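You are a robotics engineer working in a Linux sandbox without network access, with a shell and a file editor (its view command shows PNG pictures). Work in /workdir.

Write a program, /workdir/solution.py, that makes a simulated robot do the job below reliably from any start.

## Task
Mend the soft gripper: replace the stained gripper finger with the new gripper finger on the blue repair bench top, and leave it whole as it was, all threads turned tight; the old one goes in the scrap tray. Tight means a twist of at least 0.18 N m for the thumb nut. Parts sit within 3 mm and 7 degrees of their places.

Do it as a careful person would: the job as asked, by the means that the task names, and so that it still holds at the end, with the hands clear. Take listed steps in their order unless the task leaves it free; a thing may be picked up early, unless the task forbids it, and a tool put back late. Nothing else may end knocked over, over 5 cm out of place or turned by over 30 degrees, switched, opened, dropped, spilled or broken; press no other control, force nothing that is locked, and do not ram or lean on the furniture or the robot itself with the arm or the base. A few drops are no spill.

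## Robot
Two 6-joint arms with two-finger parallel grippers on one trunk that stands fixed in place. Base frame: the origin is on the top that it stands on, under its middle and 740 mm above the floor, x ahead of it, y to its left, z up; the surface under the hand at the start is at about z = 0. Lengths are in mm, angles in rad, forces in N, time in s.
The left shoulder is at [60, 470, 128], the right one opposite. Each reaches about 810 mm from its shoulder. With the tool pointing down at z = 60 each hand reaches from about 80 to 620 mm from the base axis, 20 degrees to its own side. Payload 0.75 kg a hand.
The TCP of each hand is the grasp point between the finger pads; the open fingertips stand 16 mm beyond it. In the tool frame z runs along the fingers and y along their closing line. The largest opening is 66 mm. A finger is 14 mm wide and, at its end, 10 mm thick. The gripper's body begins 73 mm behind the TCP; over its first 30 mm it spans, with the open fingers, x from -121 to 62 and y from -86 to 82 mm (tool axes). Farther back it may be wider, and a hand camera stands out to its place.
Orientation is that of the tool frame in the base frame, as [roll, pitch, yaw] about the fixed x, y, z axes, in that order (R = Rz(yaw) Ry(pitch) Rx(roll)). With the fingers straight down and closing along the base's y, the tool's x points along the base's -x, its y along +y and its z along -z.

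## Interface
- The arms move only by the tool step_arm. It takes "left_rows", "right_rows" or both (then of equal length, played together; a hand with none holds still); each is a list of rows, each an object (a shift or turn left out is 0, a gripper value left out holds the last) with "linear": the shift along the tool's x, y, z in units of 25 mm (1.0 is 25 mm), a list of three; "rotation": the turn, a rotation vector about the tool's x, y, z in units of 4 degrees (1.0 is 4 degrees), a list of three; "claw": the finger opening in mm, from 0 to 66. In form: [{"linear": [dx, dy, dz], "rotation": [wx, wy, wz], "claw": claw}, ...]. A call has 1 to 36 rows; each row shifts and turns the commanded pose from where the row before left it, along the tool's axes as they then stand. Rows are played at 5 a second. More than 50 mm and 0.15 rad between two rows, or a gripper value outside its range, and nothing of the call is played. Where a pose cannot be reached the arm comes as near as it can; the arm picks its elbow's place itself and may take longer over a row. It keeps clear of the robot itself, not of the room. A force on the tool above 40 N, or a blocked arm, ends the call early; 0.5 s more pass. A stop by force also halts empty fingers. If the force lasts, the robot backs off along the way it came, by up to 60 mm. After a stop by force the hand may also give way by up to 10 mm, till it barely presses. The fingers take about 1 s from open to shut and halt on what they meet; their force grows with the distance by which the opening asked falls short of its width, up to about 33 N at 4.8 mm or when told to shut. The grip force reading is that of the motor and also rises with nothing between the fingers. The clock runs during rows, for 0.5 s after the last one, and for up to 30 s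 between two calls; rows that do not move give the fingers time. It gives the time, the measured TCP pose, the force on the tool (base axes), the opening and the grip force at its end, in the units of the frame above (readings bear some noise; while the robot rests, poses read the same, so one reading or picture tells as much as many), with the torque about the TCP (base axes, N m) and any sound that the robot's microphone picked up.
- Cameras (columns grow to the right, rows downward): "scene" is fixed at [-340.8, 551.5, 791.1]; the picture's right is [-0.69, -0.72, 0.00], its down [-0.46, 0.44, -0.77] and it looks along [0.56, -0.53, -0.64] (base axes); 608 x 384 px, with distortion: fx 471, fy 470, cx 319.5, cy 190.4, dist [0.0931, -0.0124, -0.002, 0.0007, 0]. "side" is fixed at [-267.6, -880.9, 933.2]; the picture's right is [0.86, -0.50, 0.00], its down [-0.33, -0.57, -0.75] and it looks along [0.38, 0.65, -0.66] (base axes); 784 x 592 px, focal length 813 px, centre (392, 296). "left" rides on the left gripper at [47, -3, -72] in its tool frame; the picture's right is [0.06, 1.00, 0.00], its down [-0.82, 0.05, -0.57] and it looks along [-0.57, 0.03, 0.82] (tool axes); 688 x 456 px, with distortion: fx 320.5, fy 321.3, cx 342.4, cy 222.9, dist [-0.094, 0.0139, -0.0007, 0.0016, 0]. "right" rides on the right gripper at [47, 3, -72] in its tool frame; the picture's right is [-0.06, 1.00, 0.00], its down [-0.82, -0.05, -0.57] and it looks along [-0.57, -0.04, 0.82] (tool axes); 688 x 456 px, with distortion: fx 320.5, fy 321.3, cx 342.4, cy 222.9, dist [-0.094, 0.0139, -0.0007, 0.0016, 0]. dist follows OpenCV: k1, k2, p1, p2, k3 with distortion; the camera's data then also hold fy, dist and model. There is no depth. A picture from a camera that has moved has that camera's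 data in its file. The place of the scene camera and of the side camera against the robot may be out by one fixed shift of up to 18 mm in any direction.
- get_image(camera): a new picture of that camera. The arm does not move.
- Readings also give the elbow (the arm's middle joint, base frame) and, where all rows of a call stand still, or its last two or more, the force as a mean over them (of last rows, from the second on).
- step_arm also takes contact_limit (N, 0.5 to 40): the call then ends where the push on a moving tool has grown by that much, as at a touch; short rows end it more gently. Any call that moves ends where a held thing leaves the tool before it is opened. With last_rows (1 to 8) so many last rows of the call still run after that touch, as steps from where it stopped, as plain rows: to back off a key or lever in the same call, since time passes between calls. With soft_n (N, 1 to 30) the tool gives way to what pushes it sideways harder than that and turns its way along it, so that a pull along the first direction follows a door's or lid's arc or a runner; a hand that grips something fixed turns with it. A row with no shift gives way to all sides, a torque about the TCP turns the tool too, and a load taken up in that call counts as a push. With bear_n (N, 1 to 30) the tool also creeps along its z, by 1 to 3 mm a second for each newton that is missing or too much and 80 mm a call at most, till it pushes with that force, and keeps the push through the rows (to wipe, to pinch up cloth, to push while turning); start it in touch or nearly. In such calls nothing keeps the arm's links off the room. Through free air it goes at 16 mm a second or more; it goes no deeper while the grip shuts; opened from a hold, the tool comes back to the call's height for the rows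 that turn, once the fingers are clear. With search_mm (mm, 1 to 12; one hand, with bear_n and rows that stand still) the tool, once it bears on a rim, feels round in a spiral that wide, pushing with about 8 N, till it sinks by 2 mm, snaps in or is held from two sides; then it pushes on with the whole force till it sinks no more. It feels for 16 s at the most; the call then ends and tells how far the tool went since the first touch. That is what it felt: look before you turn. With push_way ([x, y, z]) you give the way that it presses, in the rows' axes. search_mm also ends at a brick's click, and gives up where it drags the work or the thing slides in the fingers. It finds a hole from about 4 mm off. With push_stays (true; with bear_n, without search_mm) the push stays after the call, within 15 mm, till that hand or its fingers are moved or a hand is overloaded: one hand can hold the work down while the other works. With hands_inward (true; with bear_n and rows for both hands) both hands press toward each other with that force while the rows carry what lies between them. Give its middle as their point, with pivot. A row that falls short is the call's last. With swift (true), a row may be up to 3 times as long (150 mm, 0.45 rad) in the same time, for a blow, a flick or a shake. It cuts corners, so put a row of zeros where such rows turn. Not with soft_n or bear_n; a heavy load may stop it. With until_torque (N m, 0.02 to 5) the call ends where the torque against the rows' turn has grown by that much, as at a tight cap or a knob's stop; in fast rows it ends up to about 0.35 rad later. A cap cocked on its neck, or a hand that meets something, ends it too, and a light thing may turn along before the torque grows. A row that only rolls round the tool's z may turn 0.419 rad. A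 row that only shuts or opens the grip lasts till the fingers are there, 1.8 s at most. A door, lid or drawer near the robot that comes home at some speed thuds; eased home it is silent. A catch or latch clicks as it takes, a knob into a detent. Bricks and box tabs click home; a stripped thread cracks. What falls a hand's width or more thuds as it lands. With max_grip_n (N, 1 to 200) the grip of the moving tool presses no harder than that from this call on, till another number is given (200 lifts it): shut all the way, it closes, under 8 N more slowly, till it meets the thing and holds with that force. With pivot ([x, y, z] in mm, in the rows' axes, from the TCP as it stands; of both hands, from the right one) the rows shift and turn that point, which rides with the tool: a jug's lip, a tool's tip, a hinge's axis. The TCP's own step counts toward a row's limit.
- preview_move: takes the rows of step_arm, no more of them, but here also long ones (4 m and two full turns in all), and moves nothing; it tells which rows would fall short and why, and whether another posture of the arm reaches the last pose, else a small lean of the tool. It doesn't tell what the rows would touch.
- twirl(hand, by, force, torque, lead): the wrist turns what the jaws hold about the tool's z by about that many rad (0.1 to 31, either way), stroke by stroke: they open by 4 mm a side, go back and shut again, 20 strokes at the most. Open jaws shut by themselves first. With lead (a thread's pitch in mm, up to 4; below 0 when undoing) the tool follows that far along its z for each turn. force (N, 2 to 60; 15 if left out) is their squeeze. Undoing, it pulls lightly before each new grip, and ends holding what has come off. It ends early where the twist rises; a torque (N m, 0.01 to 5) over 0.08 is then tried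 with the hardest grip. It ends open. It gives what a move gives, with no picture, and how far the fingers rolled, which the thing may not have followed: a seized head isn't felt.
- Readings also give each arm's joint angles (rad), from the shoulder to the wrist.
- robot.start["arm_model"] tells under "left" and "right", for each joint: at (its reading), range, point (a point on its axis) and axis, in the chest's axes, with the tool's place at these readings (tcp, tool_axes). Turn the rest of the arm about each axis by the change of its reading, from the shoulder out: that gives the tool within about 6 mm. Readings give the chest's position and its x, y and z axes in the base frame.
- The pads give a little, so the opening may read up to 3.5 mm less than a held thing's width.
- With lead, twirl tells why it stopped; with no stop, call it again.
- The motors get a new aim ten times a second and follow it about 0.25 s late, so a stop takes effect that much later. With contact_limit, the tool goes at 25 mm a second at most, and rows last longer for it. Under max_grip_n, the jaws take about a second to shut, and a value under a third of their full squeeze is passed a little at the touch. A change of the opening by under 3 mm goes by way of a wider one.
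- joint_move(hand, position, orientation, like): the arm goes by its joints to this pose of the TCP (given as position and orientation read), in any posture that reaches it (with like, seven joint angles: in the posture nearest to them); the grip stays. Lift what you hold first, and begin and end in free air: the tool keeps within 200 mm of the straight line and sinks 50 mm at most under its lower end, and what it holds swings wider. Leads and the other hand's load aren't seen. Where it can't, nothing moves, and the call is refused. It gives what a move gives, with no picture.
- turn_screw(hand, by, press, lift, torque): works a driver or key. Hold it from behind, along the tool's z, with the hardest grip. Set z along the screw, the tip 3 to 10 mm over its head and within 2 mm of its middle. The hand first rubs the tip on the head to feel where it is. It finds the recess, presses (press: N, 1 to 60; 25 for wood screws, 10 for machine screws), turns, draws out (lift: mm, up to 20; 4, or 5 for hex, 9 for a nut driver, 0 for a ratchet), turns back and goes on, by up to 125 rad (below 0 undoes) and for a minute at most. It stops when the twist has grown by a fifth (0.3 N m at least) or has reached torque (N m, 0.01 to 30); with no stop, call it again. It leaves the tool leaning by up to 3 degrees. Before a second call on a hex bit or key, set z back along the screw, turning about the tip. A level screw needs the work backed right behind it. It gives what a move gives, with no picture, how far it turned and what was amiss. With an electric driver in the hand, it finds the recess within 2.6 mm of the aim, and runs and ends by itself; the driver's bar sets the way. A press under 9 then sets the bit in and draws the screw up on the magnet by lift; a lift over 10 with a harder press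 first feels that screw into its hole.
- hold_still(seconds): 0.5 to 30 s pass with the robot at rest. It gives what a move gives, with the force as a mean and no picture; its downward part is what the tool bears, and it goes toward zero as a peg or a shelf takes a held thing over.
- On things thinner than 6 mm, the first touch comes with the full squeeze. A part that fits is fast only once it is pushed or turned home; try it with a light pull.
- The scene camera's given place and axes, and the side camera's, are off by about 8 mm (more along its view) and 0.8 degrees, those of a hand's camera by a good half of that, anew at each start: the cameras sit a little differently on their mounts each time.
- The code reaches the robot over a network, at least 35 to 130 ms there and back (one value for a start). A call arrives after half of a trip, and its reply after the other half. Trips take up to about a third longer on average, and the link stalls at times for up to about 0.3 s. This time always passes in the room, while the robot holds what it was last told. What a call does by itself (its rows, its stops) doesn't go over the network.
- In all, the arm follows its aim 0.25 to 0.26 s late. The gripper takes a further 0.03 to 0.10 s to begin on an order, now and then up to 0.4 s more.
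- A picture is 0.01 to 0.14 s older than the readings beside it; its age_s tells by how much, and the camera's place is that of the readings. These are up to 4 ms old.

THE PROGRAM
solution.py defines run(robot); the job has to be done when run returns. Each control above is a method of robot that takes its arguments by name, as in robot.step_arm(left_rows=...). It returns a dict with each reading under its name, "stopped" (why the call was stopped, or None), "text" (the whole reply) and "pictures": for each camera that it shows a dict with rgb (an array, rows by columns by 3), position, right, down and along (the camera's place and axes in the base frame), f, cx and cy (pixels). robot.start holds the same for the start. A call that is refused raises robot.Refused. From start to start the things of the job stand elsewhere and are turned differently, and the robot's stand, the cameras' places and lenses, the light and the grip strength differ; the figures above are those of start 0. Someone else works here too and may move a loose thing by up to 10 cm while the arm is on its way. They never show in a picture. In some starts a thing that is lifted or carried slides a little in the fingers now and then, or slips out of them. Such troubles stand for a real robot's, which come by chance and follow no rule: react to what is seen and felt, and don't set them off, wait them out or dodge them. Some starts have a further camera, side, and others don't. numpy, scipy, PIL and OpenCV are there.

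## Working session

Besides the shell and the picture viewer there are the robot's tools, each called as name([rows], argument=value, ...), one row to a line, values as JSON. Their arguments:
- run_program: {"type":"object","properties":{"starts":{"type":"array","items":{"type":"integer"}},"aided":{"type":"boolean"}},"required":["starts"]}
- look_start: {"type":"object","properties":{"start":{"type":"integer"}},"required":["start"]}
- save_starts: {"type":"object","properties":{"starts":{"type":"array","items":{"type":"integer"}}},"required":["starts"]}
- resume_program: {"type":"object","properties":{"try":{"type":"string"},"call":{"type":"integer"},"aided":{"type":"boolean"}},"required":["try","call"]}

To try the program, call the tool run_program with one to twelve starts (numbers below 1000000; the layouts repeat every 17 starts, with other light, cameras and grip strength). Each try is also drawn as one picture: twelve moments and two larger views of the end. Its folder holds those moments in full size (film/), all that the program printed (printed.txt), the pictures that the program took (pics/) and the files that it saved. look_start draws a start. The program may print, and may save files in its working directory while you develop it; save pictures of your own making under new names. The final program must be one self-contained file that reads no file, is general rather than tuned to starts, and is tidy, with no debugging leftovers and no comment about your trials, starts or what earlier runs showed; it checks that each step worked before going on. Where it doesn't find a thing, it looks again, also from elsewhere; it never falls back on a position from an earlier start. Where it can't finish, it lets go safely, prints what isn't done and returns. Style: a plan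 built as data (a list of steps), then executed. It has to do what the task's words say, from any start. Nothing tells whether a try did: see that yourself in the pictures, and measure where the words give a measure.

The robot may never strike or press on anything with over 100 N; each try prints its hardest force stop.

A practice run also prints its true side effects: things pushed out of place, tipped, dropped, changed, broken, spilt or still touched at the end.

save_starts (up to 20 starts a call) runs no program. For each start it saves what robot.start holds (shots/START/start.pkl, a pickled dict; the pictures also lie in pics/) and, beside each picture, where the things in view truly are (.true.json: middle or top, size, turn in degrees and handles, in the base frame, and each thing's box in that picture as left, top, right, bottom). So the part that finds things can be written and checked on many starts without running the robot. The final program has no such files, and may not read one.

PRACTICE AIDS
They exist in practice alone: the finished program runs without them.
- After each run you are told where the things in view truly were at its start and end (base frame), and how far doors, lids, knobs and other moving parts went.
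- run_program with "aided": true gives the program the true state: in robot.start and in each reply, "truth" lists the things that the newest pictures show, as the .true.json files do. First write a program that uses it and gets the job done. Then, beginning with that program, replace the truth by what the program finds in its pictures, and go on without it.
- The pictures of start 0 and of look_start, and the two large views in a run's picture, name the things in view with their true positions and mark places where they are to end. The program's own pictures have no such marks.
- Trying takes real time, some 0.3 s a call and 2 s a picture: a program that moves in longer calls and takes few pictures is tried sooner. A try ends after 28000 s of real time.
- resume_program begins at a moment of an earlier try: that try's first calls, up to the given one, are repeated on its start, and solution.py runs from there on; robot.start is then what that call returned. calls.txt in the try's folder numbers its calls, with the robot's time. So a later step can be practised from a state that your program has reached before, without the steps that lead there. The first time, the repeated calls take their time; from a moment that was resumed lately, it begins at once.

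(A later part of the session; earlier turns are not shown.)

```bash
cd /workdir && cat src/60_job.py src/70_plan.py
```

```text
# ------------------------------------------------------------------------------------------------ the job

VIEW_HEIGHT = 220.0
REST = dict(left=(190, 310, VIEW_HEIGHT), right=(250, -290, VIEW_HEIGHT))
SURVEY = dict(left=[(110, 230), (260, 220), (30, 280), (200, 60), (220, 380), (200, -80)],
              right=[(130, -250), (280, -200), (200, -40), (30, -230), (340, -60), (280, -360), (200, 110)])
TIGHT = 0.18


class Job:
    def __init__(self, robot):
        self.robot = robot
        self.hands = {side: Hand(robot, side) for side in ("left", "right")}
        self.base = None  # the pose of the soft gripper
        self.side = -1  # of the stained finger
        self.things = things_for(self.side)
        self.stack = ["old", "collar", "nut"]  # what is on the stud

    # ---- knowing where things are

    @property
    def stud(self):
        return self.base @ Pose(p=[0, self.side * STUD_OFFSET, 0])

    def is_on_stud(self, thing):
        return any(self.things[key] is thing for key in self.stack)

    def key_of(self, thing):
        return next(key for key in self.things if self.things[key] is thing)

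    def fitted_parts(self):
        """The parts on the soft gripper, each with its pose in the soft gripper's frame."""
        seats = {key: Pose(p=[0, self.side * STUD_OFFSET, thing.seat]) for key, thing in self.things.items()}
        return ([(self.things[key], seats[key]) for key in self.stack]
                + [(self.things[key], MIRROR @ seats[key]) for key in ("new", "collar", "nut")])

    def gripper_shape(self):
        return sum((thing.shape.at(seat) for thing, seat in self.fitted_parts()), BASE_SHAPE)

    def obstacles(self, but):
        loose = [t for t in self.things.values() if t is not but and t.place and not t.hold and not self.is_on_stud(t)]
        return sum((t.shape.at(t.place) for t in loose), self.gripper_shape().at(self.base))

    def sight(self, hand):
        """Takes a picture, and corrects the hand's pose by the soft gripper in it."""
        picture = hand.look()
        for spread in ([0.7] * 3 + [2.5] * 3, [3, 3, 4, 9, 9, 9]):
            match = picture.fit(self.gripper_shape(), hand.camera.inverse @ self.base,
                                hand.camera.inverse @ level(hand.pose.p), spread, hand.own_mask(picture))
            if match.good(0.6, 70):
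                hand.correct(self.base @ match.pose.inverse @ hand.mount.inverse)
                return picture
        raise Trouble("the soft gripper is not seen")

    def locate(self, hand, picture, thing, guess, spread):
        """The pose of a thing near a guess, or None if the picture does not show it there."""
        spread = np.array(spread, float) * [1, 1, not thing.is_round, 1, 1, 1]
        mask = hand.jaws_mask(picture, 1) if thing is hand.load else hand.own_mask(picture)
        eye = hand.camera.inverse
        match = picture.fit(thing.shape, eye @ guess, eye @ Pose(guess.R, guess(thing.middle)), spread, mask)
        covered = picture.cover(thing.shape.at(match.pose), 0) & ~mask
        if match.good(0.45, 30) and covered.any() and picture.coloured(thing.colour)[covered].mean() > 0.25:
            return hand.camera @ match.pose
        return None

    def view(self, hand, spot):
        """Goes to where the camera has a free view of a spot on the bench."""
        nearest = 70 if abs(spot[1]) < 150 else -40
        hand.travel(downward([np.clip(spot[0] - 60, nearest, 290), spot[1], VIEW_HEIGHT]))
        return hand.look()

    def outlines(self, hand, picture, thing):
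        """The outlines, in the base frame, of what has the thing's colour and is neither fitted nor printed."""
        twins = sum((t.shape.at(seat) for t, seat in self.fitted_parts() if t.colour == thing.colour), Shape())
        mask = hand.own_mask(picture) | picture.cover(twins.at(hand.camera.inverse @ self.base), 10)
        for pixels, on_white in picture.patches(thing.colour, mask):
            outline = picture.cast(pixels, hand.camera, 0.75 * thing.size[2])
            middle = outline.mean(0)
            on_gripper = BASE_SHAPE.at(self.base).clearance(middle) < 30
            if (on_gripper or not on_white) and norm(middle - hand.shoulder) < 680 and middle[0] > -80:
                yield outline

    def find(self, hand, thing):
        """Looks for a loose thing: where it was, where its colour shows, then all over the hand's side."""
        spots = ([thing.place(thing.middle)[:2]] if thing.place else []) + SURVEY[hand.side]
        followed = []
        while spots:
            picture = self.view(hand, spots.pop(0))
            place = thing.place and self.locate(hand, picture, thing, thing.place, [1, 1, 3, 7, 7, 3])
            if place:
                thing.place = place
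                return
            for outline in sorted(self.outlines(hand, picture, thing), key=len, reverse=True)[:4]:
                for guess in thing.guesses(outline):
                    place = self.locate(hand, picture, thing, guess, [1, 1, 4, 7, 7, 3])
                    if place:
                        thing.place = place
                        return
                middle = outline.mean(0)[:2]
                if len(followed) < 8 and all(norm(middle - spot) > 25 for spot in followed):
                    followed.append(middle)
                    spots.insert(0, middle)
        raise Trouble(f"the {thing.name} is not found")

    def recognise_gripper(self, hand, picture):
        """Fits the soft gripper to each pair of brass nuts; the stained finger tells its side."""
        mask = hand.own_mask(picture)
        nuts = [picture.cast(pixels, hand.camera, 76).mean(0) for pixels, _ in picture.patches("brass", mask)]
        eye = hand.camera.inverse
        for a, b in permutations(nuts, 2):
            if abs(norm(a - b) - 2 * STUD_OFFSET) < 15:
                guess = level([*(a + b)[:2] / 2, 0], heading(a - b) - 90)
                match = picture.fit(self.gripper_shape(), eye @ guess, eye @ guess.raised(76), [3, 3, 3, 4, 4, 8], mask)
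                if match.good(0.62, 200):
                    green = [picture.coloured("green")[picture.cover(FINGER_SHAPE.at(
                        match.pose @ Pose(p=[0, side * STUD_OFFSET, 30])), 0)].sum() for side in (-1, 1)]
                    self.side = -1 if green[0] < green[1] else 1
                    self.things = things_for(self.side)
                    return match.pose
        return None

    # ---- handling

    def tool_for(self, thing, pose):
        return pose @ thing.hold.inverse

    def check_hold(self, hand, picture=None):
        """Makes sure that the load is still held and, from a picture, how."""
        thing = hand.load
        if not hand.grips(thing.width):
            raise Trouble(f"the {thing.name} has slipped out")
        if picture:
            for spread in ([0.5, 1.5, 1, 2, 0.5, 2], [2, 8, 2, 5, 1, 5]):
                place = self.locate(hand, picture, thing, hand.pose @ thing.hold, spread)
                if place:
                    thing.hold = hand.pose.inverse @ place
                    return
            raise Trouble(f"the {thing.name} is not seen in the hand")

    def choose_grasp(self, hand, thing):
        """The tool's pose in the thing's frame, turned so that the wrist allows it and the jaws have room."""
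        obstacles = self.obstacles(thing)

        def cost(yaw):
            tool = thing.place @ downward(thing.grip, yaw)
            jaws = tool([(x, side * (thing.width / 2 + 16), 14) for x in (-7, 7) for side in (-1, 1)])
            cramped = max(0, 5 - obstacles.clearance(jaws))
            return 1000 * (abs(hand.twist(tool)) > hand.TWIST) + 30 * cramped + abs(yaw) / 10

        return downward(thing.grip, min(range(-180, 180, 15 if thing.is_round else 180), key=cost))

    def take(self, hand, thing):
        """Picks a thing up from wherever it is, unless the hand has it already."""
        if hand.load is thing:
            return
        on_stud = self.is_on_stud(thing)
        if on_stud:
            thing.place, grasp = self.stud.raised(thing.seat), downward(thing.grip)
        else:
            self.find(hand, thing)
            grasp = self.choose_grasp(hand, thing)
        hand.set_jaws(thing.width + 20)
        hand.travel((thing.place @ grasp).raised(55))
        picture = self.sight(hand) if on_stud else hand.look()
        place = self.locate(hand, picture, thing, thing.place, [1, 1, 3, 5, 5, 3])
        if not place:
            raise Trouble(f"the {thing.name} is no longer where it was")
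        if not on_stud:
            thing.place = level(place.p, place.yaw) if thing.is_round else place
        tool = thing.place @ grasp
        hand.go(tool.raised(32), 3, 8, 8)
        hand.go(tool.raised(17), 1.5, 4, 8)
        hand.lower(tool)
        if not hand.is_at(tool, 4, 4):
            raise Trouble(f"the jaws do not get round the {thing.name}")
        hand.set_jaws(0)
        if not hand.grips(thing.width):
            raise Trouble(f"the jaws missed the {thing.name}")
        self.lift(hand, thing, grasp.inverse)

    def lift(self, hand, thing, hold):
        hand.load, thing.hold = thing, hold
        if self.is_on_stud(thing):
            self.stack.pop()
        hand.rise(115)
        self.check_hold(hand, hand.look())

    def let_go(self, hand):
        thing = hand.load
        hand.set_jaws(thing.width + 14)
        thing.place, thing.hold, hand.load = hand.pose @ thing.hold, None, None

    def put_down(self, hand, pose):
        """Sets the load down at this pose, lets go of it and rises."""
        tool = self.tool_for(hand.load, pose)
        hand.travel(tool.raised(35))
        self.check_hold(hand)
        hand.go(tool.raised(15), 4, 5, 8)
        hand.lower(tool, 2)
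        if hand.pose.p[2] > tool.p[2] + 6:
            raise Trouble(f"something is in the way of the {hand.load.name}")
        self.let_go(hand)
        hand.rise()

    def free_place(self, hand, thing):
        """A clear place on the bench beside the soft gripper, on the hand's side."""
        obstacles, sign = self.obstacles(thing), np.sign(hand.shoulder[1])
        spots = [self.base.p + [x, sign * y, 0] for y in (165, 215) for x in (90, 155, 25, -40)]
        room = [min(obstacles.clearance(spot + [0, 0, 5]), thing.size[0] / 2 + 35) for spot in spots]
        return level(spots[np.argmax(room)]) @ Pose(p=np.multiply(thing.middle, [-1, -1, 0]))

    def lower_onto_stud(self, hand, yaw):
        """Lines the load up over the stud and lets it down till the stud has entered its hole."""
        thing = hand.load

        def over(height):
            return self.tool_for(thing, level(self.stud.p, yaw).raised(STUD_TOP + height))

        if norm((hand.pose.p - self.stud.p)[:2]) > 200:
            way = (hand.pose.p - self.stud.p)[:2]
            hand.travel(hand.twisted([*self.stud.p[:2] + 120 * way / norm(way), hand.SAFE_HEIGHT], hand.twist(hand.pose)))
        hand.travel(over(40))
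        for height in (26, 14):
            self.check_hold(hand, self.sight(hand))
            hand.go(over(height), 1.5, 6, 8)
        self.check_hold(hand, self.sight(hand))
        hand.go(over(5), 0.7, 4, 8)
        hand.bear(6, [{}] * 3, search_mm=3)
        self.check_hold(hand)
        reached = self.stud.inverse(hand.pose(thing.hold.p))
        if norm(reached[:2]) > 2.5 or reached[2] > STUD_TOP - 1.2:
            raise Trouble(f"the {thing.name} did not go onto the stud")

    def see_on_stud(self, hand, stud, thing):
        """Looks at a stud from above; gives the thing's pose in the stud's frame, or None."""
        picture = self.sight(hand)
        place = self.locate(hand, picture, thing, stud.raised(thing.seat + 2), [0.7, 0.7, 3, 1, 1, 4])
        return stud.inverse @ place if place else None

    def regrip_nut(self, hand, stud, height, twist, grip=200):
        """Opens the jaws, rolls the wrist back, and grips the nut, whose underside is at that height."""
        nut = self.things["nut"]
        tool = hand.twisted(stud.raised(height)(nut.grip), twist)
        hand.set_jaws(nut.width + 12)
        hand.roll(hand.twist(hand.pose) - twist)
        hand.go(tool, 2, 2.5, 8)
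        hand.set_jaws(0, grip)
        if not hand.grips(nut.width):
            raise Trouble("the jaws missed the thumb nut")

    def reach_for_nut(self, hand, stud, twist):
        """Brings the open jaws down round the nut on a stud; gives the height of its underside."""
        nut = self.things["nut"]
        hand.set_jaws(nut.width + 20)
        hand.travel(hand.twisted(stud.p + [0, 0, hand.SAFE_HEIGHT], twist))
        seen = self.see_on_stud(hand, stud, nut)
        if not seen:
            raise Trouble("the thumb nut is not seen on the stud")
        tool = hand.twisted(stud.raised(seen.p[2])(nut.grip), twist)
        hand.go(tool.raised(18), 1.5, 4, 8)
        hand.lower(tool)
        return seen.p[2]

    def comes_off(self, hand):
        """Pulls lightly at what the jaws hold; tells whether it rises."""
        height = hand.pose.p[2]
        hand.bear(-4, [{}] * 7)
        return hand.pose.p[2] > height + 1.5

    # ---- steps

    def calibrate(self, hand):
        if not hand.calibrate(Picture(self.robot.start["pictures"][hand.side])):
            hand.set_jaws(hand.OPEN)
            if not any(hand.calibrate(self.view(hand, spot)) for spot in SURVEY[hand.side][:2]):
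                raise Trouble("the jaws are not recognised in the picture")

    def withdraw(self, hand):
        hand.travel(downward(REST[hand.side]))

    def find_gripper(self, hand):
        for spot in ((220, -20), (220, 90), (220, -140), (320, 0), (140, -60)):
            found = self.recognise_gripper(hand, self.view(hand, spot))
            if found:
                break
        else:
            raise Trouble("the soft gripper is not found")
        seen = hand.camera @ found
        self.base = level([*seen.p[:2], 0], seen.yaw)
        hand.correct(self.base @ found.inverse @ hand.mount.inverse)
        first_read, first_true = hand.reading.p, hand.pose.p
        hand.travel(downward(self.base.p + [-30, np.sign(hand.shoulder[1]) * 170, VIEW_HEIGHT]))
        self.sight(hand)
        # The way that the hand went between the two pictures tells how the soft gripper is truly turned.
        in_base = self.base.inverse @ hand.pose
        askew = heading(hand.reading.p - first_read) - heading(hand.pose.p - first_true)
        self.base = level(self.base.p, self.base.yaw + askew)
        hand.correct(self.base @ in_base)

    def take_bearings(self, hand):
        hand.travel(downward(self.base.p + [0, 0, 180]))
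        self.sight(hand)

    def unscrew(self, hand, nut):
        height = self.reach_for_nut(hand, self.stud, -hand.TWIST)
        for _ in range(14):
            self.regrip_nut(hand, self.stud, height, -hand.TWIST)
            if not hand.roll(-2 * hand.TWIST, PITCH):
                raise Trouble("the thumb nut does not turn")
            height = min(height + 2 * hand.TWIST / 360 * PITCH, STUD_TOP - 2)
            if height > STUD_TOP - 4 and self.comes_off(hand):
                return self.lift(hand, nut, downward(nut.grip).inverse)
        raise Trouble("the thumb nut does not come off")

    def set_aside(self, hand, thing):
        self.take(hand, thing)
        self.put_down(hand, self.free_place(hand, thing))

    def scrap(self, hand, finger):
        tray = self.things["tray"]
        self.take(hand, finger)
        self.find(hand, tray)
        yaw = wrapped(2 * tray.place.yaw) / 2
        self.put_down(hand, level([*tray.place.p[:2], 4], yaw) @ Pose(p=np.multiply(finger.middle, [-1, -1, 0])))
        place = self.locate(hand, self.view(hand, tray.place.p), finger, finger.place, [2, 2, 5, 8, 8, 4])
        if not place or (abs(tray.place.inverse(place(finger.middle))) > [30, 45, 22]).any():
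            raise Trouble("the stained finger is not in the tray")

    def fit(self, hand, thing):
        self.take(hand, thing)
        self.lower_onto_stud(hand, self.base.yaw)
        seated = self.tool_for(thing, self.stud.raised(thing.seat))
        hand.lower(seated, 2)
        if hand.pose.p[2] > seated.p[2] + 2:
            hand.bear(10, [{"rotation": [0, 0, w]} for w in (0, 0.5, 0.5, -0.5, -0.5, -0.5, -0.5, 0.5, 0.5, 0)])
        if hand.pose.p[2] > seated.p[2] + 3:
            raise Trouble(f"the {thing.name} does not go home")
        self.let_go(hand)
        self.stack.append(self.key_of(thing))
        hand.rise()
        seen = self.see_on_stud(hand, self.stud, thing)
        if not seen or norm(seen.p - [0, 0, thing.seat]) > 2.5 or abs(seen.yaw) > 6:
            raise Trouble(f"the {thing.name} does not sit in its place")

    def start_thread(self, hand, nut):
        self.take(hand, nut)
        self.lower_onto_stud(hand, hand.bearing(self.stud.p) + hand.TWIST)
        hand.bear(4, [{"rotation": [0, 0, 2 * hand.TWIST / 16 / 4]}] * 16, until_torque=0.15)
        if self.comes_off(hand):
            raise Trouble("the thread did not take")
        self.let_go(hand)
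        self.stack.append("nut")
        hand.rise()

    def run_down(self, hand, nut):
        height = self.reach_for_nut(hand, self.stud, hand.TWIST)
        for _ in range(14):
            self.regrip_nut(hand, self.stud, height, hand.TWIST, 12)
            if not hand.roll(2 * hand.TWIST, PITCH, until_torque=0.1):
                hand.set_jaws(nut.width + 20)
                return hand.rise()
            height = max(height - 2 * hand.TWIST / 360 * PITCH, nut.seat)
        raise Trouble("the thumb nut does not come to a stop")

    def tighten_on(self, hand, stud):
        nut = self.things["nut"]
        if self.reach_for_nut(hand, stud, 30) > nut.seat + 2.5:
            raise Trouble("the thumb nut is not down on the collar")
        self.regrip_nut(hand, stud, nut.seat, 30)
        for _ in range(30):
            hand.roll(3)
            if hand.read("torque")[2] > TIGHT and hand.torque() > 1.6 * TIGHT:
                hand.set_jaws(nut.width + 20)
                return hand.rise()
        raise Trouble("the thumb nut does not get tight")

    def tighten(self, hand):
        self.tighten_on(hand, self.stud)

    def tighten_other(self, hand):
        self.tighten_on(hand, self.base @ Pose(p=[0, -self.side * STUD_OFFSET, 0]))

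    # ---- mishaps

    def recover(self, hand):
        """After a failed try: notes a lost load, frees the jaws and rises."""
        thing = hand.load
        if thing and not hand.grips(thing.width):
            thing.place, thing.hold, hand.load = hand.pose @ thing.hold, None, None
        if not hand.load:
            hand.set_jaws(max(hand.opening + 12, 46))
        hand.rise()

    def give_up(self, hand):
        """Sets down what the hand holds, and gets out of the way."""
        if hand.load:
            self.put_down(hand, self.free_place(hand, hand.load))
        self.withdraw(hand)


# ------------------------------------------------------------------------------------------------ the plan

class Step(NamedTuple):
    what: str
    action: Callable
    hand: str
    thing: str = None
    tries: int = 3


PLAN = [
    Step("find how the left camera sits", Job.calibrate, "left"),
    Step("find how the right camera sits", Job.calibrate, "right"),
    Step("move the left hand out of the way", Job.withdraw, "left"),
    Step("find the soft gripper", Job.find_gripper, "right"),
    Step("find the scrap tray", Job.find, "right", "tray"),
    Step("unscrew the thumb nut", Job.unscrew, "right", "nut"),
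    Step("set the thumb nut aside", Job.set_aside, "right", "nut", 6),
    Step("set the collar aside", Job.set_aside, "right", "collar", 6),
    Step("put the stained finger in the scrap tray", Job.scrap, "right", "old", 6),
    Step("move the right hand out of the way", Job.withdraw, "right"),
    Step("find where the left hand truly is", Job.take_bearings, "left"),
    Step("fit the new finger", Job.fit, "left", "new", 10),
    Step("move the left hand clear", Job.withdraw, "left"),
    Step("put the collar back", Job.fit, "right", "collar", 10),
    Step("start the thumb nut on its thread", Job.start_thread, "right", "nut", 10),
    Step("run the thumb nut down", Job.run_down, "right", "nut"),
    Step("turn the thumb nut tight", Job.tighten, "right"),
    Step("move the right hand clear", Job.withdraw, "right"),
    Step("see that the other thumb nut is tight too", Job.tighten_other, "left"),
    Step("move the left hand clear again", Job.withdraw, "left"),
]


def attempt(job, action, *arguments):
    """Runs an action; tells whether it worked, and prints why not."""
    try:
        action(job, *arguments)
        return True
    except (Trouble, job.robot.Refused) as trouble:
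        print(f"  {trouble}")
        return False


def carry_out(job, step):
    print(step.what)
    hand = job.hands[step.hand]
    arguments = [hand, job.things[step.thing]] if step.thing else [hand]
    for _ in range(step.tries):
        if attempt(job, step.action, *arguments):
            return True
        attempt(job, Job.recover, hand)
    attempt(job, Job.give_up, hand)
    return False


def run(robot):
    job = Job(robot)
    for number, step in enumerate(PLAN):
        if not carry_out(job, step):
            print("Not done: " + "; ".join(left.what for left in PLAN[number:]))
            return
    print("Done: the new finger is fitted, its thumb nut is tight, and the stained finger lies in the scrap tray.")
```

```bash
cd /workdir && cat trace.py && cat st.sh && cat raw.py && cat dev.py && ls runs | tail -30
```

```text
# ======== development only
import pickle as _pk, sys as _sys, types as _ty, io as _io
np.set_printoptions(precision=1, suppress=True, linewidth=250)
_print=print; _T=open('trace.txt','w')
def print(*a,**k): _print(*a,**k,file=_T,flush=True)
_M=_ty.ModuleType('sol'); _sys.modules['sol']=_M
for _c in (Pose,Shape,Thing,Hand,Job): _c.__module__='sol'; setattr(_M,_c.__name__,_c)
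class _Log:
    def __init__(s,r): s._r=r; s.start=r.start; s.Refused=r.Refused; s.L=[('start','',{},r.start)]; s.n=0; s.t=r.start['time_s']; s.truth=None
    def __getattr__(s,name):
        def f(**k):
            r=getattr(s._r,name)(**k); s.n+=1; s.t=r.get('time_s',s.t)
            if name=='get_image': s.truth=r.get('truth')
            s.L.append((name,s.n,k,r))
            if r.get('stopped'): print('      STOP',s.n,r['stopped'])
            x=[l for l in r['text'].split('\n') if l and not l.startswith(('left_','right_','chest','time_s','left joints','right joints','stopped in',' taken'))]
            if x and name!='get_image': print('      TEXT',x)
            return r
        return f
    def save(s): _pk.dump(s.L,open('log.pkl','wb'))
def _P(*a): print('   ',_R.n,f'{_R.t:.0f}s',*a)
def _wrap(cls,name,after):
    f=getattr(cls,name)
    def g(*a,**k):
        r=f(*a,**k); after(r,*a,**k); return r
    setattr(cls,name,g)
def _st(h):
    s=f"F{h.read('force')} Tz{h.read('torque')[2]:.2f} w{h.opening}/{float(h.read('grip_force')):.0f}"
    if h.load and _J.base: w=_J.stud.inverse@h.pose@h.load.hold; s+=f' load@stud{w.p}' if norm(w.p[:2])<20 else ''
    return s
_wrap(Hand,'shift',lambda r,h,g,stride=40,**o:_P('shift' if not o else 'lower',h.side[0],g.p,'gap',g.p-h.pose.p,turn_of(g.R@h.pose.R.T),_st(h)))
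_wrap(Hand,'bear',lambda r,h,f,rows,**o:_P('bear',f,len(rows),o,h.pose.p,_st(h)))
_wrap(Hand,'roll',lambda r,h,d,*a,**o:_P('roll',round(d),o,h.pose.p,'twist',round(h.twist(h.pose)),_st(h)))
_wrap(Hand,'set_jaws',lambda r,h,w,*a:_P('jaws',w,h.pose.p,_st(h)))
_wrap(Hand,'torque',lambda r,h:_P('torque',round(r,3)))
_FITS=[]
_wrap(Picture,'fit',lambda r,*a,**k:_FITS.append(f'{r.share:.2f}/{r.count}'))
def _fits():
    s=' '.join(_FITS); _FITS.clear(); return s
def _true(th,near):
    nm={'thumb nut':'thumb nut','collar':'clamp collar','stained finger':'stained gripper finger','new finger':'gripper finger','scrap tray':'scrap tray'}[th.name]
    T=[t for t in _R.truth or [] if t['name']==nm and not(t['centre'][2]>35 and abs(t['centre'][1]-_GOOD[0])<3 and abs(t['centre'][0]-160)<25)]
    return ' true '+str([(t['centre'],t['yaw']+90,t['tilt']) for t in T]) if T else ''
_GOOD=[38]
_wrap(Job,'sight',lambda r,j,h:_P('sight',_fits(),turn_of(h.error.R),h.error.p))
_wrap(Job,'locate',lambda r,j,h,p,t,g,s:_P('locate',t.name,_fits(),*((r(t.middle),round(r.yaw,1),'tilt',np.degrees(r.R[:2,2]),*(('hold',(h.pose.inverse@r).p,np.degrees((h.pose.inverse@r).R[:2,2])) if t is h.load else ())) if r else ('NONE',g(t.middle))),_true(t,g)))
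_wrap(Job,'recognise_gripper',lambda r,j,h,p:_P('gripper',_fits(),j.side))
_co=carry_out
def _save(job,name):
    b=_io.BytesIO(); p=_pk.Pickler(b); p.persistent_id=lambda o:'r' if o is _R else None; p.dump((job,_R.n)); open(name,'wb').write(b.getvalue())
def _load(path):
    u=_pk.Unpickler(open('/workdir/runs/'+path,'rb')); u.persistent_load=lambda i:_R; job,_R.n=u.load(); return job
def carry_out(job,step):
    k=PLAN.index(step); _save(job,f'step{k}.pkl'); print(f'== step {k} call {_R.n} t={_R.t:.0f} ',end='')
    r=_co(job,step)
    if step.action.__name__=='find_gripper' and r: print('    base',job.base.p,job.base.yaw); _GOOD[0]=38 if job.base.p[1]<25 else 88
    return r
_run=run
_ji=Job.__init__
def _init(s,r):
    global _J; _J=s; _ji(s,r)
Job.__init__=_init
RESUME=None; UNTIL=99; EXPERIMENT=None
def run(robot):
    global _R,_J
    _R=_Log(robot)
    try:
        if RESUME:
            _J=_load(f'{RESUME[0]}/step{RESUME[1]}.pkl'); _GOOD[0]=38 if _J.base.p[1]<25 else 88
            if EXPERIMENT: return EXPERIMENT(_J)
            for step in PLAN[RESUME[1]:UNTIL]:
                if not carry_out(_J,step): print('Not done'); return
        elif EXPERIMENT:
            job=Job(_R)
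            for step in PLAN[:UNTIL]: assert carry_out(job,step)
            EXPERIMENT(job)
        else: _run(_R)
    finally:
        _R.save(); L=open('trace.txt').read().split('\n')
        _print('\n'.join([l[:110] for l in L if l.startswith(('  ','Done','Not')) and not l.startswith('   ')][-6:]))
#!/bin/bash
# st.sh RUN STEP [maxlines] [width]: trace of one step
awk -v k="$2" '/^== step/{on=($3==k)} on' /workdir/runs/$1/trace.txt | sed -E 's/ +/ /g; s/\[ /[/g; s/ \]/]/g; s/; the commanded pose is now the measured one//' | cut -c1-${4:-190} | head -${3:-60}
import sys
exec(open('dev.py').read())
run,a,b=sys.argv[1],int(sys.argv[2]),int(sys.argv[3])
L=pickle.load(open(f'runs/{run}/log.pkl','rb'))
for n,tag,k,r in L[1:]:
    if a<=tag<=b and n=='step_arm':
        s='left' if 'left_rows' in k else 'right'
        lin=sum(np.array(x.get('linear',[0,0,0]))*25. for x in k[s+'_rows']); rot=sum(np.array(x.get('rotation',[0,0,0]))*4. for x in k[s+'_rows'])
        T=[(t['name'][:6],t['centre'],t['yaw'],t['tilt']) for t in r.get('truth',[]) if len(sys.argv)>4 and t['name']==sys.argv[4] and abs(t['centre'][1]-(38 if len(sys.argv)<6 else 88))>3]
        print(tag,len(k[s+'_rows']),'cmd',lin.round(1),rot.round(1),'p',r[s+'_position'],'o',np.degrees(r[s+'_orientation']).round(1),'j',r[s+'_joint angles'],'F',r[s+'_force'],T)
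import glob,pickle,time
src=''.join(open(f).read() for f in sorted(glob.glob('/workdir/src/*.py')))
exec(compile(src,'src','exec'))
np.set_printoptions(precision=2, suppress=True, linewidth=200)
def load(run):
    d=glob.glob(f'/workdir/runs/{run}'+('' if run.endswith('/') else '*'))[0]
    L=pickle.load(open(d+'/log.pkl','rb')); out=[]; last=None
    for n,tag,k,r in L:
        if 'left_position' in r: last=r
        if n=='get_image':
            c=Picture(r['pictures'][k['camera']]); c.name=k['camera']; c.read=last; c.tag=tag; c.truth=r.get('truth'); out.append(c)
    return L,out
def overlay(c,shape,pose,mask=None,k=2,im=None,col=(255,0,255)):
    if im is None:
        im=c.rgb.copy()
        if mask is not None: im[mask]=im[mask]*.7+[40,0,0]
        im=cv2.resize(im.astype(np.uint8),None,fx=k,fy=k,interpolation=cv2.INTER_CUBIC)
    P=shape.edges[:,:3]; P=P[~shape.hides(P,pose.inverse.p)]; uv=c.project(pose(P)); uv=uv[c.inside(uv,mask)]
    for u in uv: cv2.circle(im,tuple(np.round(((u+.5)*k-.5)*8).astype(int)),7,col,-1,cv2.LINE_AA,3)
    return im
def sheet(ims,cols,name='/workdir/v/a.png'):
    ims=[np.uint8(i) for i in ims]; ims=ims+[ims[0]*0]*(-len(ims)%cols)
    cv2.imwrite(name,np.vstack([np.hstack(ims[i:i+cols]) for i in range(0,len(ims),cols)])[...,::-1])
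010_start7
010_start9
011_start0
011_start1
011_start10
011_start12
011_start13
011_start15
011_start16
011_start2
011_start3
011_start4
011_start7
011_start9
012_start0
012_start7
013_start0
013_start7
014_start0
014_start1
014_start10
014_start12
014_start13
014_start15
014_start16
014_start2
014_start3
014_start4
014_start5
014_start9
```

View /workdir/start0/pics/000_side.png

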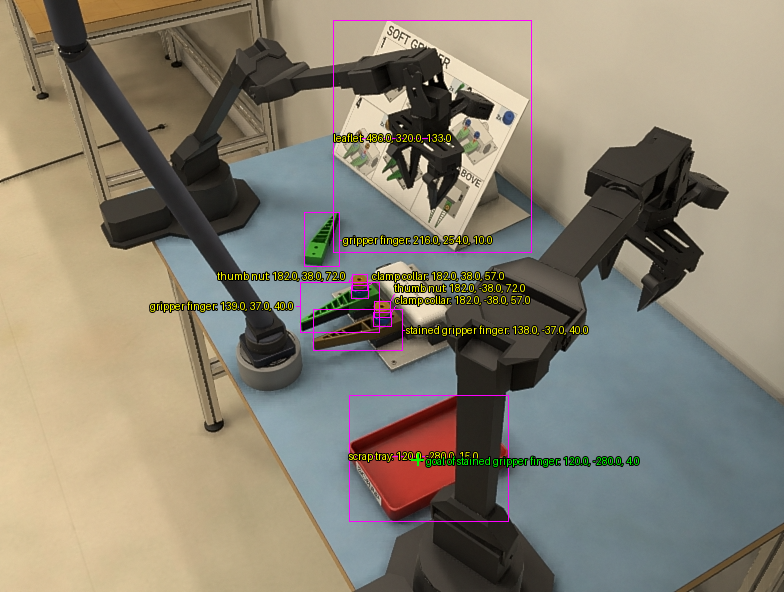

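```bash
cd /workdir && for s in 0 1 4; do echo "#### $s"; ./st.sh 014_start$s 11 70 230 | tail -n +14; done
```

```text
#### 0
 119 242s shift l [193.8 210.4 130.] gap [-0.3 0.5 0.1] [0. 0. 0.] F[0.6 0.3 -2.8] Tz0.00 w30.9/33
 120 244s shift l [193.8 72.9 130.] gap [0.5 1.6 0.1] [-0.3 0.2 -0.1] F[-1.1 3.6 -2.] Tz-0.01 w30.9/33
 121 251s shift l [198. -47.3 130.8] gap [-2. 0.5 -0.8] [-0.2 -0. 0.] F[-2. 6.6 -2.1] Tz-0.01 w30.9/33 load@stud[2. -0.4 112.8]
 122 251s sight 0.79/155 [-2.5 -0.8 0.9] [5.4 -16.8 0.3]
 122 251s locate new finger 0.80/79 [152.3 -46.5 122.7] 0.2 tilt [-0. 0.] hold [4.3 0. 18.7] [0.6 0.3] true [([140.0, -38.0, 123.0], 0.0, 1)]
 123 253s shift l [198.2 -47.3 116.6] gap [-0.9 0.7 -3.] [0.2 -0.1 0.] F[1.1 -3.4 0.8] Tz-0.03 w30.9/33 load@stud[0.9 -0.7 101.]
 124 253s sight 0.76/188 [-2.6 -0.8 1.] [5.5 -16.8 0.4]
 124 253s locate new finger 0.78/80 [151.3 -47. 111.1] 0.1 tilt [0.2 0.4] hold [4.3 -0.1 18.7] [0.5 0.4] true [([139.0, -39.0, 111.0], 0.0, 1)]
 125 256s shift l [198.2 -47.2 104.7] gap [1. -0.7 1.9] [0.2 -0. -0.1] F[0.7 -2.5 0.9] Tz-0.02 w30.9/33 load@stud[-1. 0.6 84.1]
 126 256s sight 0.74/205 [-2.5 -0.7 0.9] [5.7 -17.2 0.4]
 126 256s locate new finger 0.75/81 [149.9 -46.1 95.1] 0.3 tilt [1.4 0.1] hold [4. -0.1 18.8] [-0.8 0.4] true [([137.0, -37.0, 94.0], 0.0, 1)]
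 127 258s shift l [197.5 -47.2 95.9] gap [0.8 0.6 -1.9] [0.1 -0.1 0.3] F[0.5 -2.1 1.] Tz-0.06 w30.9/33 load@stud[-0.8 -0.6 78.9]
 128 259s shift l [197.5 -47.2 95.9] gap [-0.5 -0.4 -0.4] [-0.1 0.3 -0.2] F[0. -0.8 0.9] Tz0.02 w30.9/33 load@stud[0.6 0.4 77.4]
 TEXT ['the left tool went since the first touch: [0.7, 1.2, 0.2]']
 129 280s bear 6 3 {'search_mm': 3} [199.1 -46. 49.7] F[-2.7 -1.1 1.5] Tz0.01 w30.9/33 load@stud[1.5 1. 30.8]
 130 281s lower l [197.5 -47.2 46.9] gap [-1.5 -0.8 -1.8] [0.1 -0.3 0.8] F[-4.4 7.2 10.3] Tz-0.03 w30.9/33 load@stud[1.4 0.8 29.8]
 131 282s shift l [199. -46.4 48.7] gap [0. 0.1 0.] [-0. -0.2 0.4] F[-1.6 -2.5 6.4] Tz0.06 w30.9/32 load@stud[1.4 0.7 29.8]
 132 284s jaws 46 [198.9 -45.7 49.4] F[-0.3 3.8 -0.7] Tz0.00 w46.1/0 load@stud[1.3 1.6 30.5]
 133 287s shift l [198.9 -45.7 130.] gap [-13. -3.6 14.6] [-1.9 -0.1 -1.2] F[0.6 -1.4 -2.1] Tz-0.02 w46.1/0
 134 288s shift l [198.9 -45.7 130.] gap [1.5 1.1 -8.] [0.7 0.4 0.4] F[0.1 -1.4 -1.7] Tz-0.02 w46.1/0
 135 288s sight 0.68/430 [-2.3 -0.9 0.8] [5.5 -17.7 0.4]
 135 288s locate new finger 0.73/95 [150.7 -47.4 41.5] 2.3 tilt [-0.1 0.] true [([138.0, -39.0, 40.0], 2.0, 5)]
#### 1
 122 238s locate new finger 0.80/81 [180.7 165.3 104.6] 156.1 tilt [-0.5 -1.2] hold [4.4 -0. 18.8] [0. -0.1] true [([169.0, 170.0, 106.0], 155.0, 0)]
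 123 240s shift l [137.2 185.4 130.] gap [0.1 -0.4 0.5] [0. 0. 0.] F[1.1 0.2 -3.6] Tz0.08 w30.7/32
 124 242s shift l [165.7 73.6 130.] gap [-0.9 1.6 0.4] [0.3 -0.1 0.1] F[-1.2 4. -1.4] Tz0.03 w30.7/32
 126 252s shift l [199.7 -42.6 130.8] gap [-0.2 -0. -0.4] [-0.4 0. 0.3] F[-2. 5.9 -2.1] Tz-0.03 w30.7/32 load@stud[0.2 0.2 112.4]
 127 252s sight 0.79/246 [0.5 -0.6 0.3] [13.6 -5.4 -2.5]
 127 252s locate new finger 0.86/81 [153.2 -41.4 122.2] 0.1 tilt [0.1 -0.5] hold [4.4 -0. 18.8] [0.1 -0.2] true [([140.0, -36.0, 122.0], 0.0, 1)]
 128 254s shift l [199.8 -42.6 116.8] gap [-1.5 1.4 -0.6] [0. -0.1 -0.1] F[2.2 -6.4 0.5] Tz-0.03 w30.7/32 load@stud[1.5 -1.4 98.6]
 129 255s shift l [199.8 -42.6 116.8] gap [1. -0.9 -3.8] [0.5 0.1 -0.5] F[2.4 -8.8 0.8] Tz0.00 w30.7/32 load@stud[-0.9 0.7 101.8]
 130 255s sight 0.78/244 [0.5 -0.5 0.3] [13.4 -5.6 -2.7]
 130 255s locate new finger 0.83/81 [150.7 -41.8 111.6] 0.8 tilt [0.1 0.4] hold [4.4 0. 18.8] [0.1 -0.3] true [([137.0, -36.0, 112.0], 0.0, 0)]
 131 258s shift l [199.7 -42.6 104.8] gap [0.8 -0.3 -5.8] [0.6 0.2 0.1] F[-1.3 1.6 1.6] Tz0.02 w30.7/32 load@stud[-0.8 0.1 91.7]
 132 258s sight 0.77/234 [0.6 -0.5 0.3] [13.8 -5.4 -2.7]
 132 258s locate new finger 0.81/81 [151.5 -41.6 101.7] 0.4 tilt [-0. 0.5] hold [4.4 0.1 18.9] [-0. -0.4] true [([138.0, -36.0, 102.0], 0.0, 1)]
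 133 261s shift l [199.7 -42.6 95.9] gap [-0.5 1.9 1.6] [0.1 -0.1 -0.1] F[-0.1 -1.1 2.1] Tz-0.02 w30.7/32 load@stud[0.5 -2. 75.4]
 134 262s shift l [199.7 -42.6 95.9] gap [0.2 -0.9 5.3] [-0.6 -0.3 0.2] F[2.1 -8.1 -0.6] Tz-0.01 w30.7/32 load@stud[-0.3 1.1 71.8]
 135 264s shift l [199.7 -42.6 95.9] gap [-0.6 -0.9 -0.5] [-0. 0.2 -0.4] F[1. -1.3 -3.2] Tz-0.03 w30.7/32 load@stud[0.7 0.9 77.5]
 136 265s shift l [199.7 -42.6 95.9] gap [-0. 0.1 -0.9] [0.2 0. 0.] F[0.3 1. -0.4] Tz0.01 w30.7/32 load@stud[0. -0.2 77.9]
 STOP 137 stopped in row 3 (left hand): it sank and bears again, or is held from two sides
 TEXT ['the left tool went since the first touch: [0.5, 2.0, -12.1]']
 137 270s bear 6 3 {'search_mm': 3} [200.9 -43.9 78.7] F[0.6 1.3 3.8] Tz0.01 w30.7/32 load@stud[1.2 -1.5 59.8]
 STOP 138 stopped in row 6 (left hand): the force on the tool changed by as much as was asked; the commanded pose now lies on the row's line, as far along as the tool got
 138 272s lower l [199.7 -42.6 46.9] gap [-1.1 0.4 -33.1] [0.9 0.1 0.6] F[-2.5 5.8 -0.9] Tz0.00 w30.7/32 load@stud[1.1 -0.7 61.1]
 139 275s bear 10 10 {} [201. -43.8 78.4] F[-0.8 3.3 9.9] Tz0.01 w30.7/32 load@stud[1.3 -1.4 59.5]
 the new finger does not go home
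 140 277s shift l [201. -43.8 130.] gap [0.2 -0.5 16.2] [-1.4 -0.3 0.1] F[-0.5 0.7 -2.8] Tz-0.03 w30.7/32 load@stud[1. -0.5 95.]
 141 279s shift l [201. -43.8 130.] gap [-0.4 2.2 -8.2] [0.8 0.1 0.2] F[0.3 -0.9 -3.4] Tz0.01 w30.7/32 load@stud[1.7 -3.9 119.3]
 142 279s sight 0.80/259 [0.5 -0.5 0.4] [13.6 -5.3 -2.4]
 142 279s locate new finger 0.84/81 [153.4 -45.4 129.3] 0.2 tilt [-0.4 1.5] hold [4.3 0.1 18.8] [0.1 -0.5] true [([139.0, -40.0, 129.0], 0.0, 1)]
 143 282s shift l [199.7 -42.6 116.8] gap [-0.4 -0.7 -3.5] [0.7 0.2 -0.2] F[0.3 -0.5 -0.3] Tz0.00 w30.7/32 load@stud[0.5 0.4 101.5]
 144 282s sight 0.79/253 [0.6 -0.7 0.4] [13.6 -5.7 -2.6]
 144 282s locate new finger 0.82/81 [152.3 -41.9 111.] 0.6 tilt [-0.4 0.5] hold [4.3 0.1 18.9] [0.1 -0.5] true [([139.0, -37.0, 111.0], 0.0, 1)]
 145 284s shift l [199.7 -42.6 104.9] gap [-0.2 1.1 -1.3] [-0.1 0.1 -0.] F[-0.2 1.3 0.5] Tz0.03 w30.7/32 load@stud[0.2 -1.1 87.3]
 146 284s sight 0.75/230 [0.6 -0.4 0.2] [13.9 -5.2 -2.7]
 146 284s locate new finger 0.86/81 [152.3 -42.6 97.4] 0.4 tilt [0.2 -0.1] hold [4.4 0.1 18.9] [0. -0.5] true [([138.0, -37.0, 97.0], 0.0, 0)]
 147 286s shift l [199.7 -42.6 95.9] gap [-0.2 -1.2 3.9] [-0.1 -0.2 0.] F[0.6 -6.7 -0.7] Tz0.00 w30.7/32 load@stud[0.1 1.2 73.1]
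 148 287s shift l [199.7 -42.6 95.9] gap [-0.3 -0.8 0.5] [-0.2 -0.2 0.] F[-1.1 2. -3.8] Tz-0.02 w30.7/32 load@stud[0.2 0.8 76.5]
 149 288s shift l [199.7 -42.6 95.9] gap [0.9 0.1 -0.1] [-0.2 0.5 0.1] F[0.8 -0.5 -1.] Tz0.03 w30.7/32 load@stud[-0.8 -0.1 77.1]
 150 289s shift l [199.7 -42.6 95.9] gap [0.6 1. -0.4] [0.2 -0.1 0.] F[-0.4 -1.5 -0.8] Tz0.00 w30.7/31 load@stud[-0.6 -1.1 77.4]
 STOP 151 stopped in row 3 (left hand): it sank and bears again, or is held from two sides
 TEXT ['the left tool went since the first touch: [0.1, 3.5, -41.4]']
 151 301s bear 6 3 {'search_mm': 3} [199.9 -42.4 49.3] F[1.1 -3.3 4.1] Tz-0.03 w30.7/32 load@stud[0.2 -0.5 30.5]
 152 302s lower l [199.7 -42.6 46.9] gap [-0.2 0. -2.1] [0.4 0.2 0.] F[-1.8 5.8 2.6] Tz0.02 w30.7/32 load@stud[0.2 -0.2 30.1]
 153 303s shift l [199.9 -42.6 48.9] gap [-0.1 0.8 -0.4] [0.1 0.1 0.] F[0.6 -2.9 0.4] Tz0.00 w30.7/32 load@stud[0.3 -1. 30.5]
 154 304s jaws 46 [199.9 -43.4 49.3] F[-1.1 2. -0.5] Tz0.00 w45.8/0 load@stud[0.2 -1. 30.5]
 155 307s shift l [199.9 -43.4 130.] gap [0.5 -0.7 10.6] [-1.3 -0.3 -0.] F[0.5 -0.2 -2.7] Tz-0.04 w45.8/0
 156 307s sight 0.73/391 [0.4 -1. 0.2] [12.7 -4.9 -2.6]
 156 307s locate new finger 0.84/98 [151.8 -42.2 40.4] 0.5 tilt [0.1 -0.] true [([138.0, -37.0, 39.0], 0.0, 3)]
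#### 4
 118 230s shift l [61.2 201.9 130.] gap [0.9 0.1 0.3] [0.4 -0. 0.1] F[0.2 -0.5 -2.6] Tz0.00 w31.0/32
 119 232s shift l [128.9 59. 130.] gap [2. 0.8 -1.1] [-0.3 -0.2 -0.] F[-0.7 3.9 -1.6] Tz0.03 w31.0/31
 120 238s shift l [184. -49.4 132.3] gap [0.6 1.5 -0.7] [-0. 0. 0.1] F[-1.9 6.2 -2.2] Tz0.03 w31.0/31 load@stud[-0.6 -1.5 112.7]
 121 238s sight 0.75/249 [1.8 -0.3 -0.4] [2.3 -6.6 -1.1]
 121 238s locate new finger 0.85/81 [135.6 -49.4 122.7] -0.9 tilt [0. -0.3] hold [3.9 -0. 20.3] [0.2 -0.1] true [([137.0, -39.0, 123.0], 0.0, 0)]
 122 240s shift l [184.2 -49.5 118.3] gap [-0.3 0.9 1.8] [-0.3 -0. -0.] F[2. -6.1 0.6] Tz0.03 w31.0/32 load@stud[0.3 -0.8 96.2]
 123 240s sight 0.75/257 [1.8 -0.2 -0.5] [2.7 -6.7 -1.5]
 123 240s locate new finger 0.79/81 [137.5 -48.7 105.9] -0.9 tilt [0.1 -0.4] hold [3.9 0. 20.3] [0.2 -0.1] true [([138.0, -38.0, 106.0], 0.0, 0)]
 124 242s shift l [184.2 -49.5 106.3] gap [-0.3 -0.4 0.4] [0. -0. -0.] F[1.8 -7.8 0.4] Tz-0.01 w31.0/31 load@stud[0.3 0.4 85.6]
 125 242s sight 0.72/242 [1.8 -0.1 -0.5] [2.6 -6.8 -1.6]
 125 242s locate new finger 0.78/82 [137.5 -47.5 96.6] -1.0 tilt [1.6 0.1] hold [3.6 -0.1 20.4] [-1.2 -0.] true [([138.0, -37.0, 96.0], 0.0, 1)]
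 126 244s shift l [183.4 -49.4 97.5] gap [-1.4 -0.6 -0.7] [0. -0. -0.] F[1.2 -5.5 0.4] Tz-0.02 w31.0/31 load@stud[1.4 0.6 77.7]
 127 246s shift l [183.4 -49.4 97.5] gap [0.4 0.7 -0.7] [0.3 -0.1 -0.] F[0.9 -0.9 0.2] Tz-0.02 w31.0/31 load@stud[-0.4 -0.8 77.7]
 128 247s shift l [183.4 -49.4 97.5] gap [0.6 0.2 -0.7] [0.1 -0.1 -0.] F[0.9 -2. -0.1] Tz-0.02 w31.0/31 load@stud[-0.6 -0.2 77.7]
 TEXT ['the left tool went since the first touch: [1.0, 0.9, -1.1]']
 129 267s bear 6 3 {'search_mm': 3} [185.1 -48.8 49.6] F[-1.7 -13.2 7.1] Tz0.08 w31.0/31 load@stud[1.2 0.4 29.2]
 130 268s lower l [183.4 -49.4 48.5] gap [-1.3 -0.6 -1.2] [0.4 0. 0.4] F[-2.4 -1.6 7.6] Tz-0.08 w31.0/31 load@stud[1.3 0.5 29.2]
 131 269s shift l [184.7 -48.7 49.7] gap [0.1 -0.1 -0.1] [0.3 0.1 -0.2] F[-1.4 -11.3 7.9] Tz0.00 w31.0/31 load@stud[1.2 0.5 29.3]
 132 271s jaws 46 [184.5 -48.3 50.4] F[-1. 2.9 -0.5] Tz0.00 w46.0/0 load@stud[1.1 0.9 29.9]
 133 273s shift l [184.5 -48.3 130.] gap [-15.2 -6.5 15.9] [-2.8 -0.1 -1.3] F[0.1 -1.9 -0.9] Tz0.00 w46.0/0
 134 275s shift l [184.5 -48.3 130.] gap [2.6 1.9 -9.7] [1.2 0.2 0.2] F[1.2 -7.8 0.1] Tz0.00 w46.0/0
 135 275s sight 0.66/433 [1.8 -0.5 -0.4] [2.2 -7. -1.6]
 135 275s locate new finger 0.36/98 NONE [136.8 -47.7 42.] true [([146.0, -63.0, 47.0], 36.0, 6)]
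 the new finger does not sit in its place
 136 277s jaws 58.0 [181.7 -50.3 140.] F[1.2 -7.7 1.3] Tz0.00 w57.9/0
 137 278s jaws 52 [181.1 -50.4 140.2] F[1.1 -4.6 0.1] Tz0.00 w52.0/0
 138 279s shift l [184.3 -49.5 130.] gap [1.2 -2.8 -1.2] [-0.1 0.1 -0.2] F[-1.4 6.7 -0.7] Tz0.03 w52.0/0
 139 281s shift l [184.3 -49.5 105.] gap [-0.3 0.4 -1.1] [0.4 0.2 0.4] F[0.2 0.3 2.2] Tz-0.01 w52.0/0
 the soft gripper is not seen
 141 284s jaws 64.0 [184.3 -48.2 101.3] F[-1. 3.4 -0.4] Tz0.03 w64.1/0
 142 286s shift l [184.3 -48.2 130.] gap [-0.4 0.2 -0.6] [-0.4 -0.1 -0.2] F[-0.9 3.4 -2.3] Tz-0.01 w64.1/0
 143 288s jaws 52 [184.6 -48.8 132.8] F[-1.4 3.7 -2.3] Tz0.01 w52.0/0
 144 289s shift l [184.3 -49.5 105.] gap [-1.3 0.2 -2.4] [0.3 0.1 0.1] F[2.3 -8.1 0.5] Tz0.02 w52.0/0
 the soft gripper is not seen
 146 292s jaws 64.0 [185. -49.3 107.5] F[1.7 -6.9 -0.2] Tz0.01 w64.1/0
 147 294s shift l [185. -49.3 130.] gap [0.3 -0.1 -0.6] [0.1 -0. 0.] F[0.1 -0.6 -2.2] Tz-0.06 w64.1/0
 148 295s jaws 52 [184.5 -49.5 132.] F[1.5 -1.8 -1.6] Tz0.00 w51.9/0
 149 298s shift l [184.3 -49.5 105.] gap [0.5 0.3 -7.8] [0.9 0.1 -0.] F[0.6 -1.6 1.5] Tz-0.01 w51.9/0
 the soft gripper is not seen
 151 300s jaws 63.9 [183.7 -49.7 111.8] F[0.3 0.5 0.6] Tz-0.01 w63.9/0
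 152 302s shift l [183.7 -49.7 130.] gap [-0.2 0.5 -0.5] [-0.1 -0. 0.1] F[-1.6 2.3 -1.4] Tz0.01 w63.9/0
 153 304s jaws 52 [183.9 -50.4 130.6] F[0.4 -0.5 0.3] Tz0.05 w52.2/0
 154 306s shift l [184.3 -49.5 105.] gap [-0.7 -0. 1.] [0.1 0.1 0.1] F[0.2 -1.1 1.6] Tz0.02 w52.2/0
 the soft gripper is not seen
 156 308s jaws 64.2 [184.4 -49.3 103.3] F[-0.1 -0.1 1.2] Tz0.02 w64.1/0
 157 311s shift l [184.4 -49.3 130.] gap [0.2 -0.2 1.5] [-0.4 -0.1 -0.] F[-0.2 1.9 -1.1] Tz0.03 w64.1/0
 158 312s jaws 52 [184.3 -49.2 128.8] F[0.1 -0.2 -0.9] Tz0.00 w52.1/0
 159 314s shift l [184.3 -49.5 105.] gap [-0.2 0.8 -2.3] [0.2 0.2 -0.] F[1.5 -4.4 -0.2] Tz0.03 w52.1/0
 the soft gripper is not seen
 161 316s jaws 64.1 [184.3 -49.5 106.2] F[1.8 -5.5 1.4] Tz0.00 w64.1/0
 162 319s shift l [184.3 -49.5 130.] gap [0.2 0.8 -2.7] [0.3 0.1 0.] F[0.3 -0.1 -2.1] Tz-0.03 w64.1/0
 163 320s jaws 52 [183.9 -50.7 133.8] F[1.3 -4. -0.1] Tz0.02 w51.9/0
 164 322s shift l [184.3 -49.5 105.] gap [1.4 -0.1 -6.4] [0.9 0.1 -0.1] F[-0.4 -1.7 1.5] Tz-0.02 w51.9/0
 the soft gripper is not seen
 166 325s jaws 63.9 [182.6 -49.1 111.1] F[0.9 -1.1 1.3] Tz0.01 w64.0/0
 167 327s shift l [182.6 -49.1 130.] gap [-0.1 0.5 -0.1] [-0.2 0. 0.1] F[-0.5 0.6 -0.9] Tz0.02 w64.0/0
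 168 328s jaws 52 [182.7 -49.7 130.3] F[0.2 0.8 -1.1] Tz0.03 w52.1/0
```

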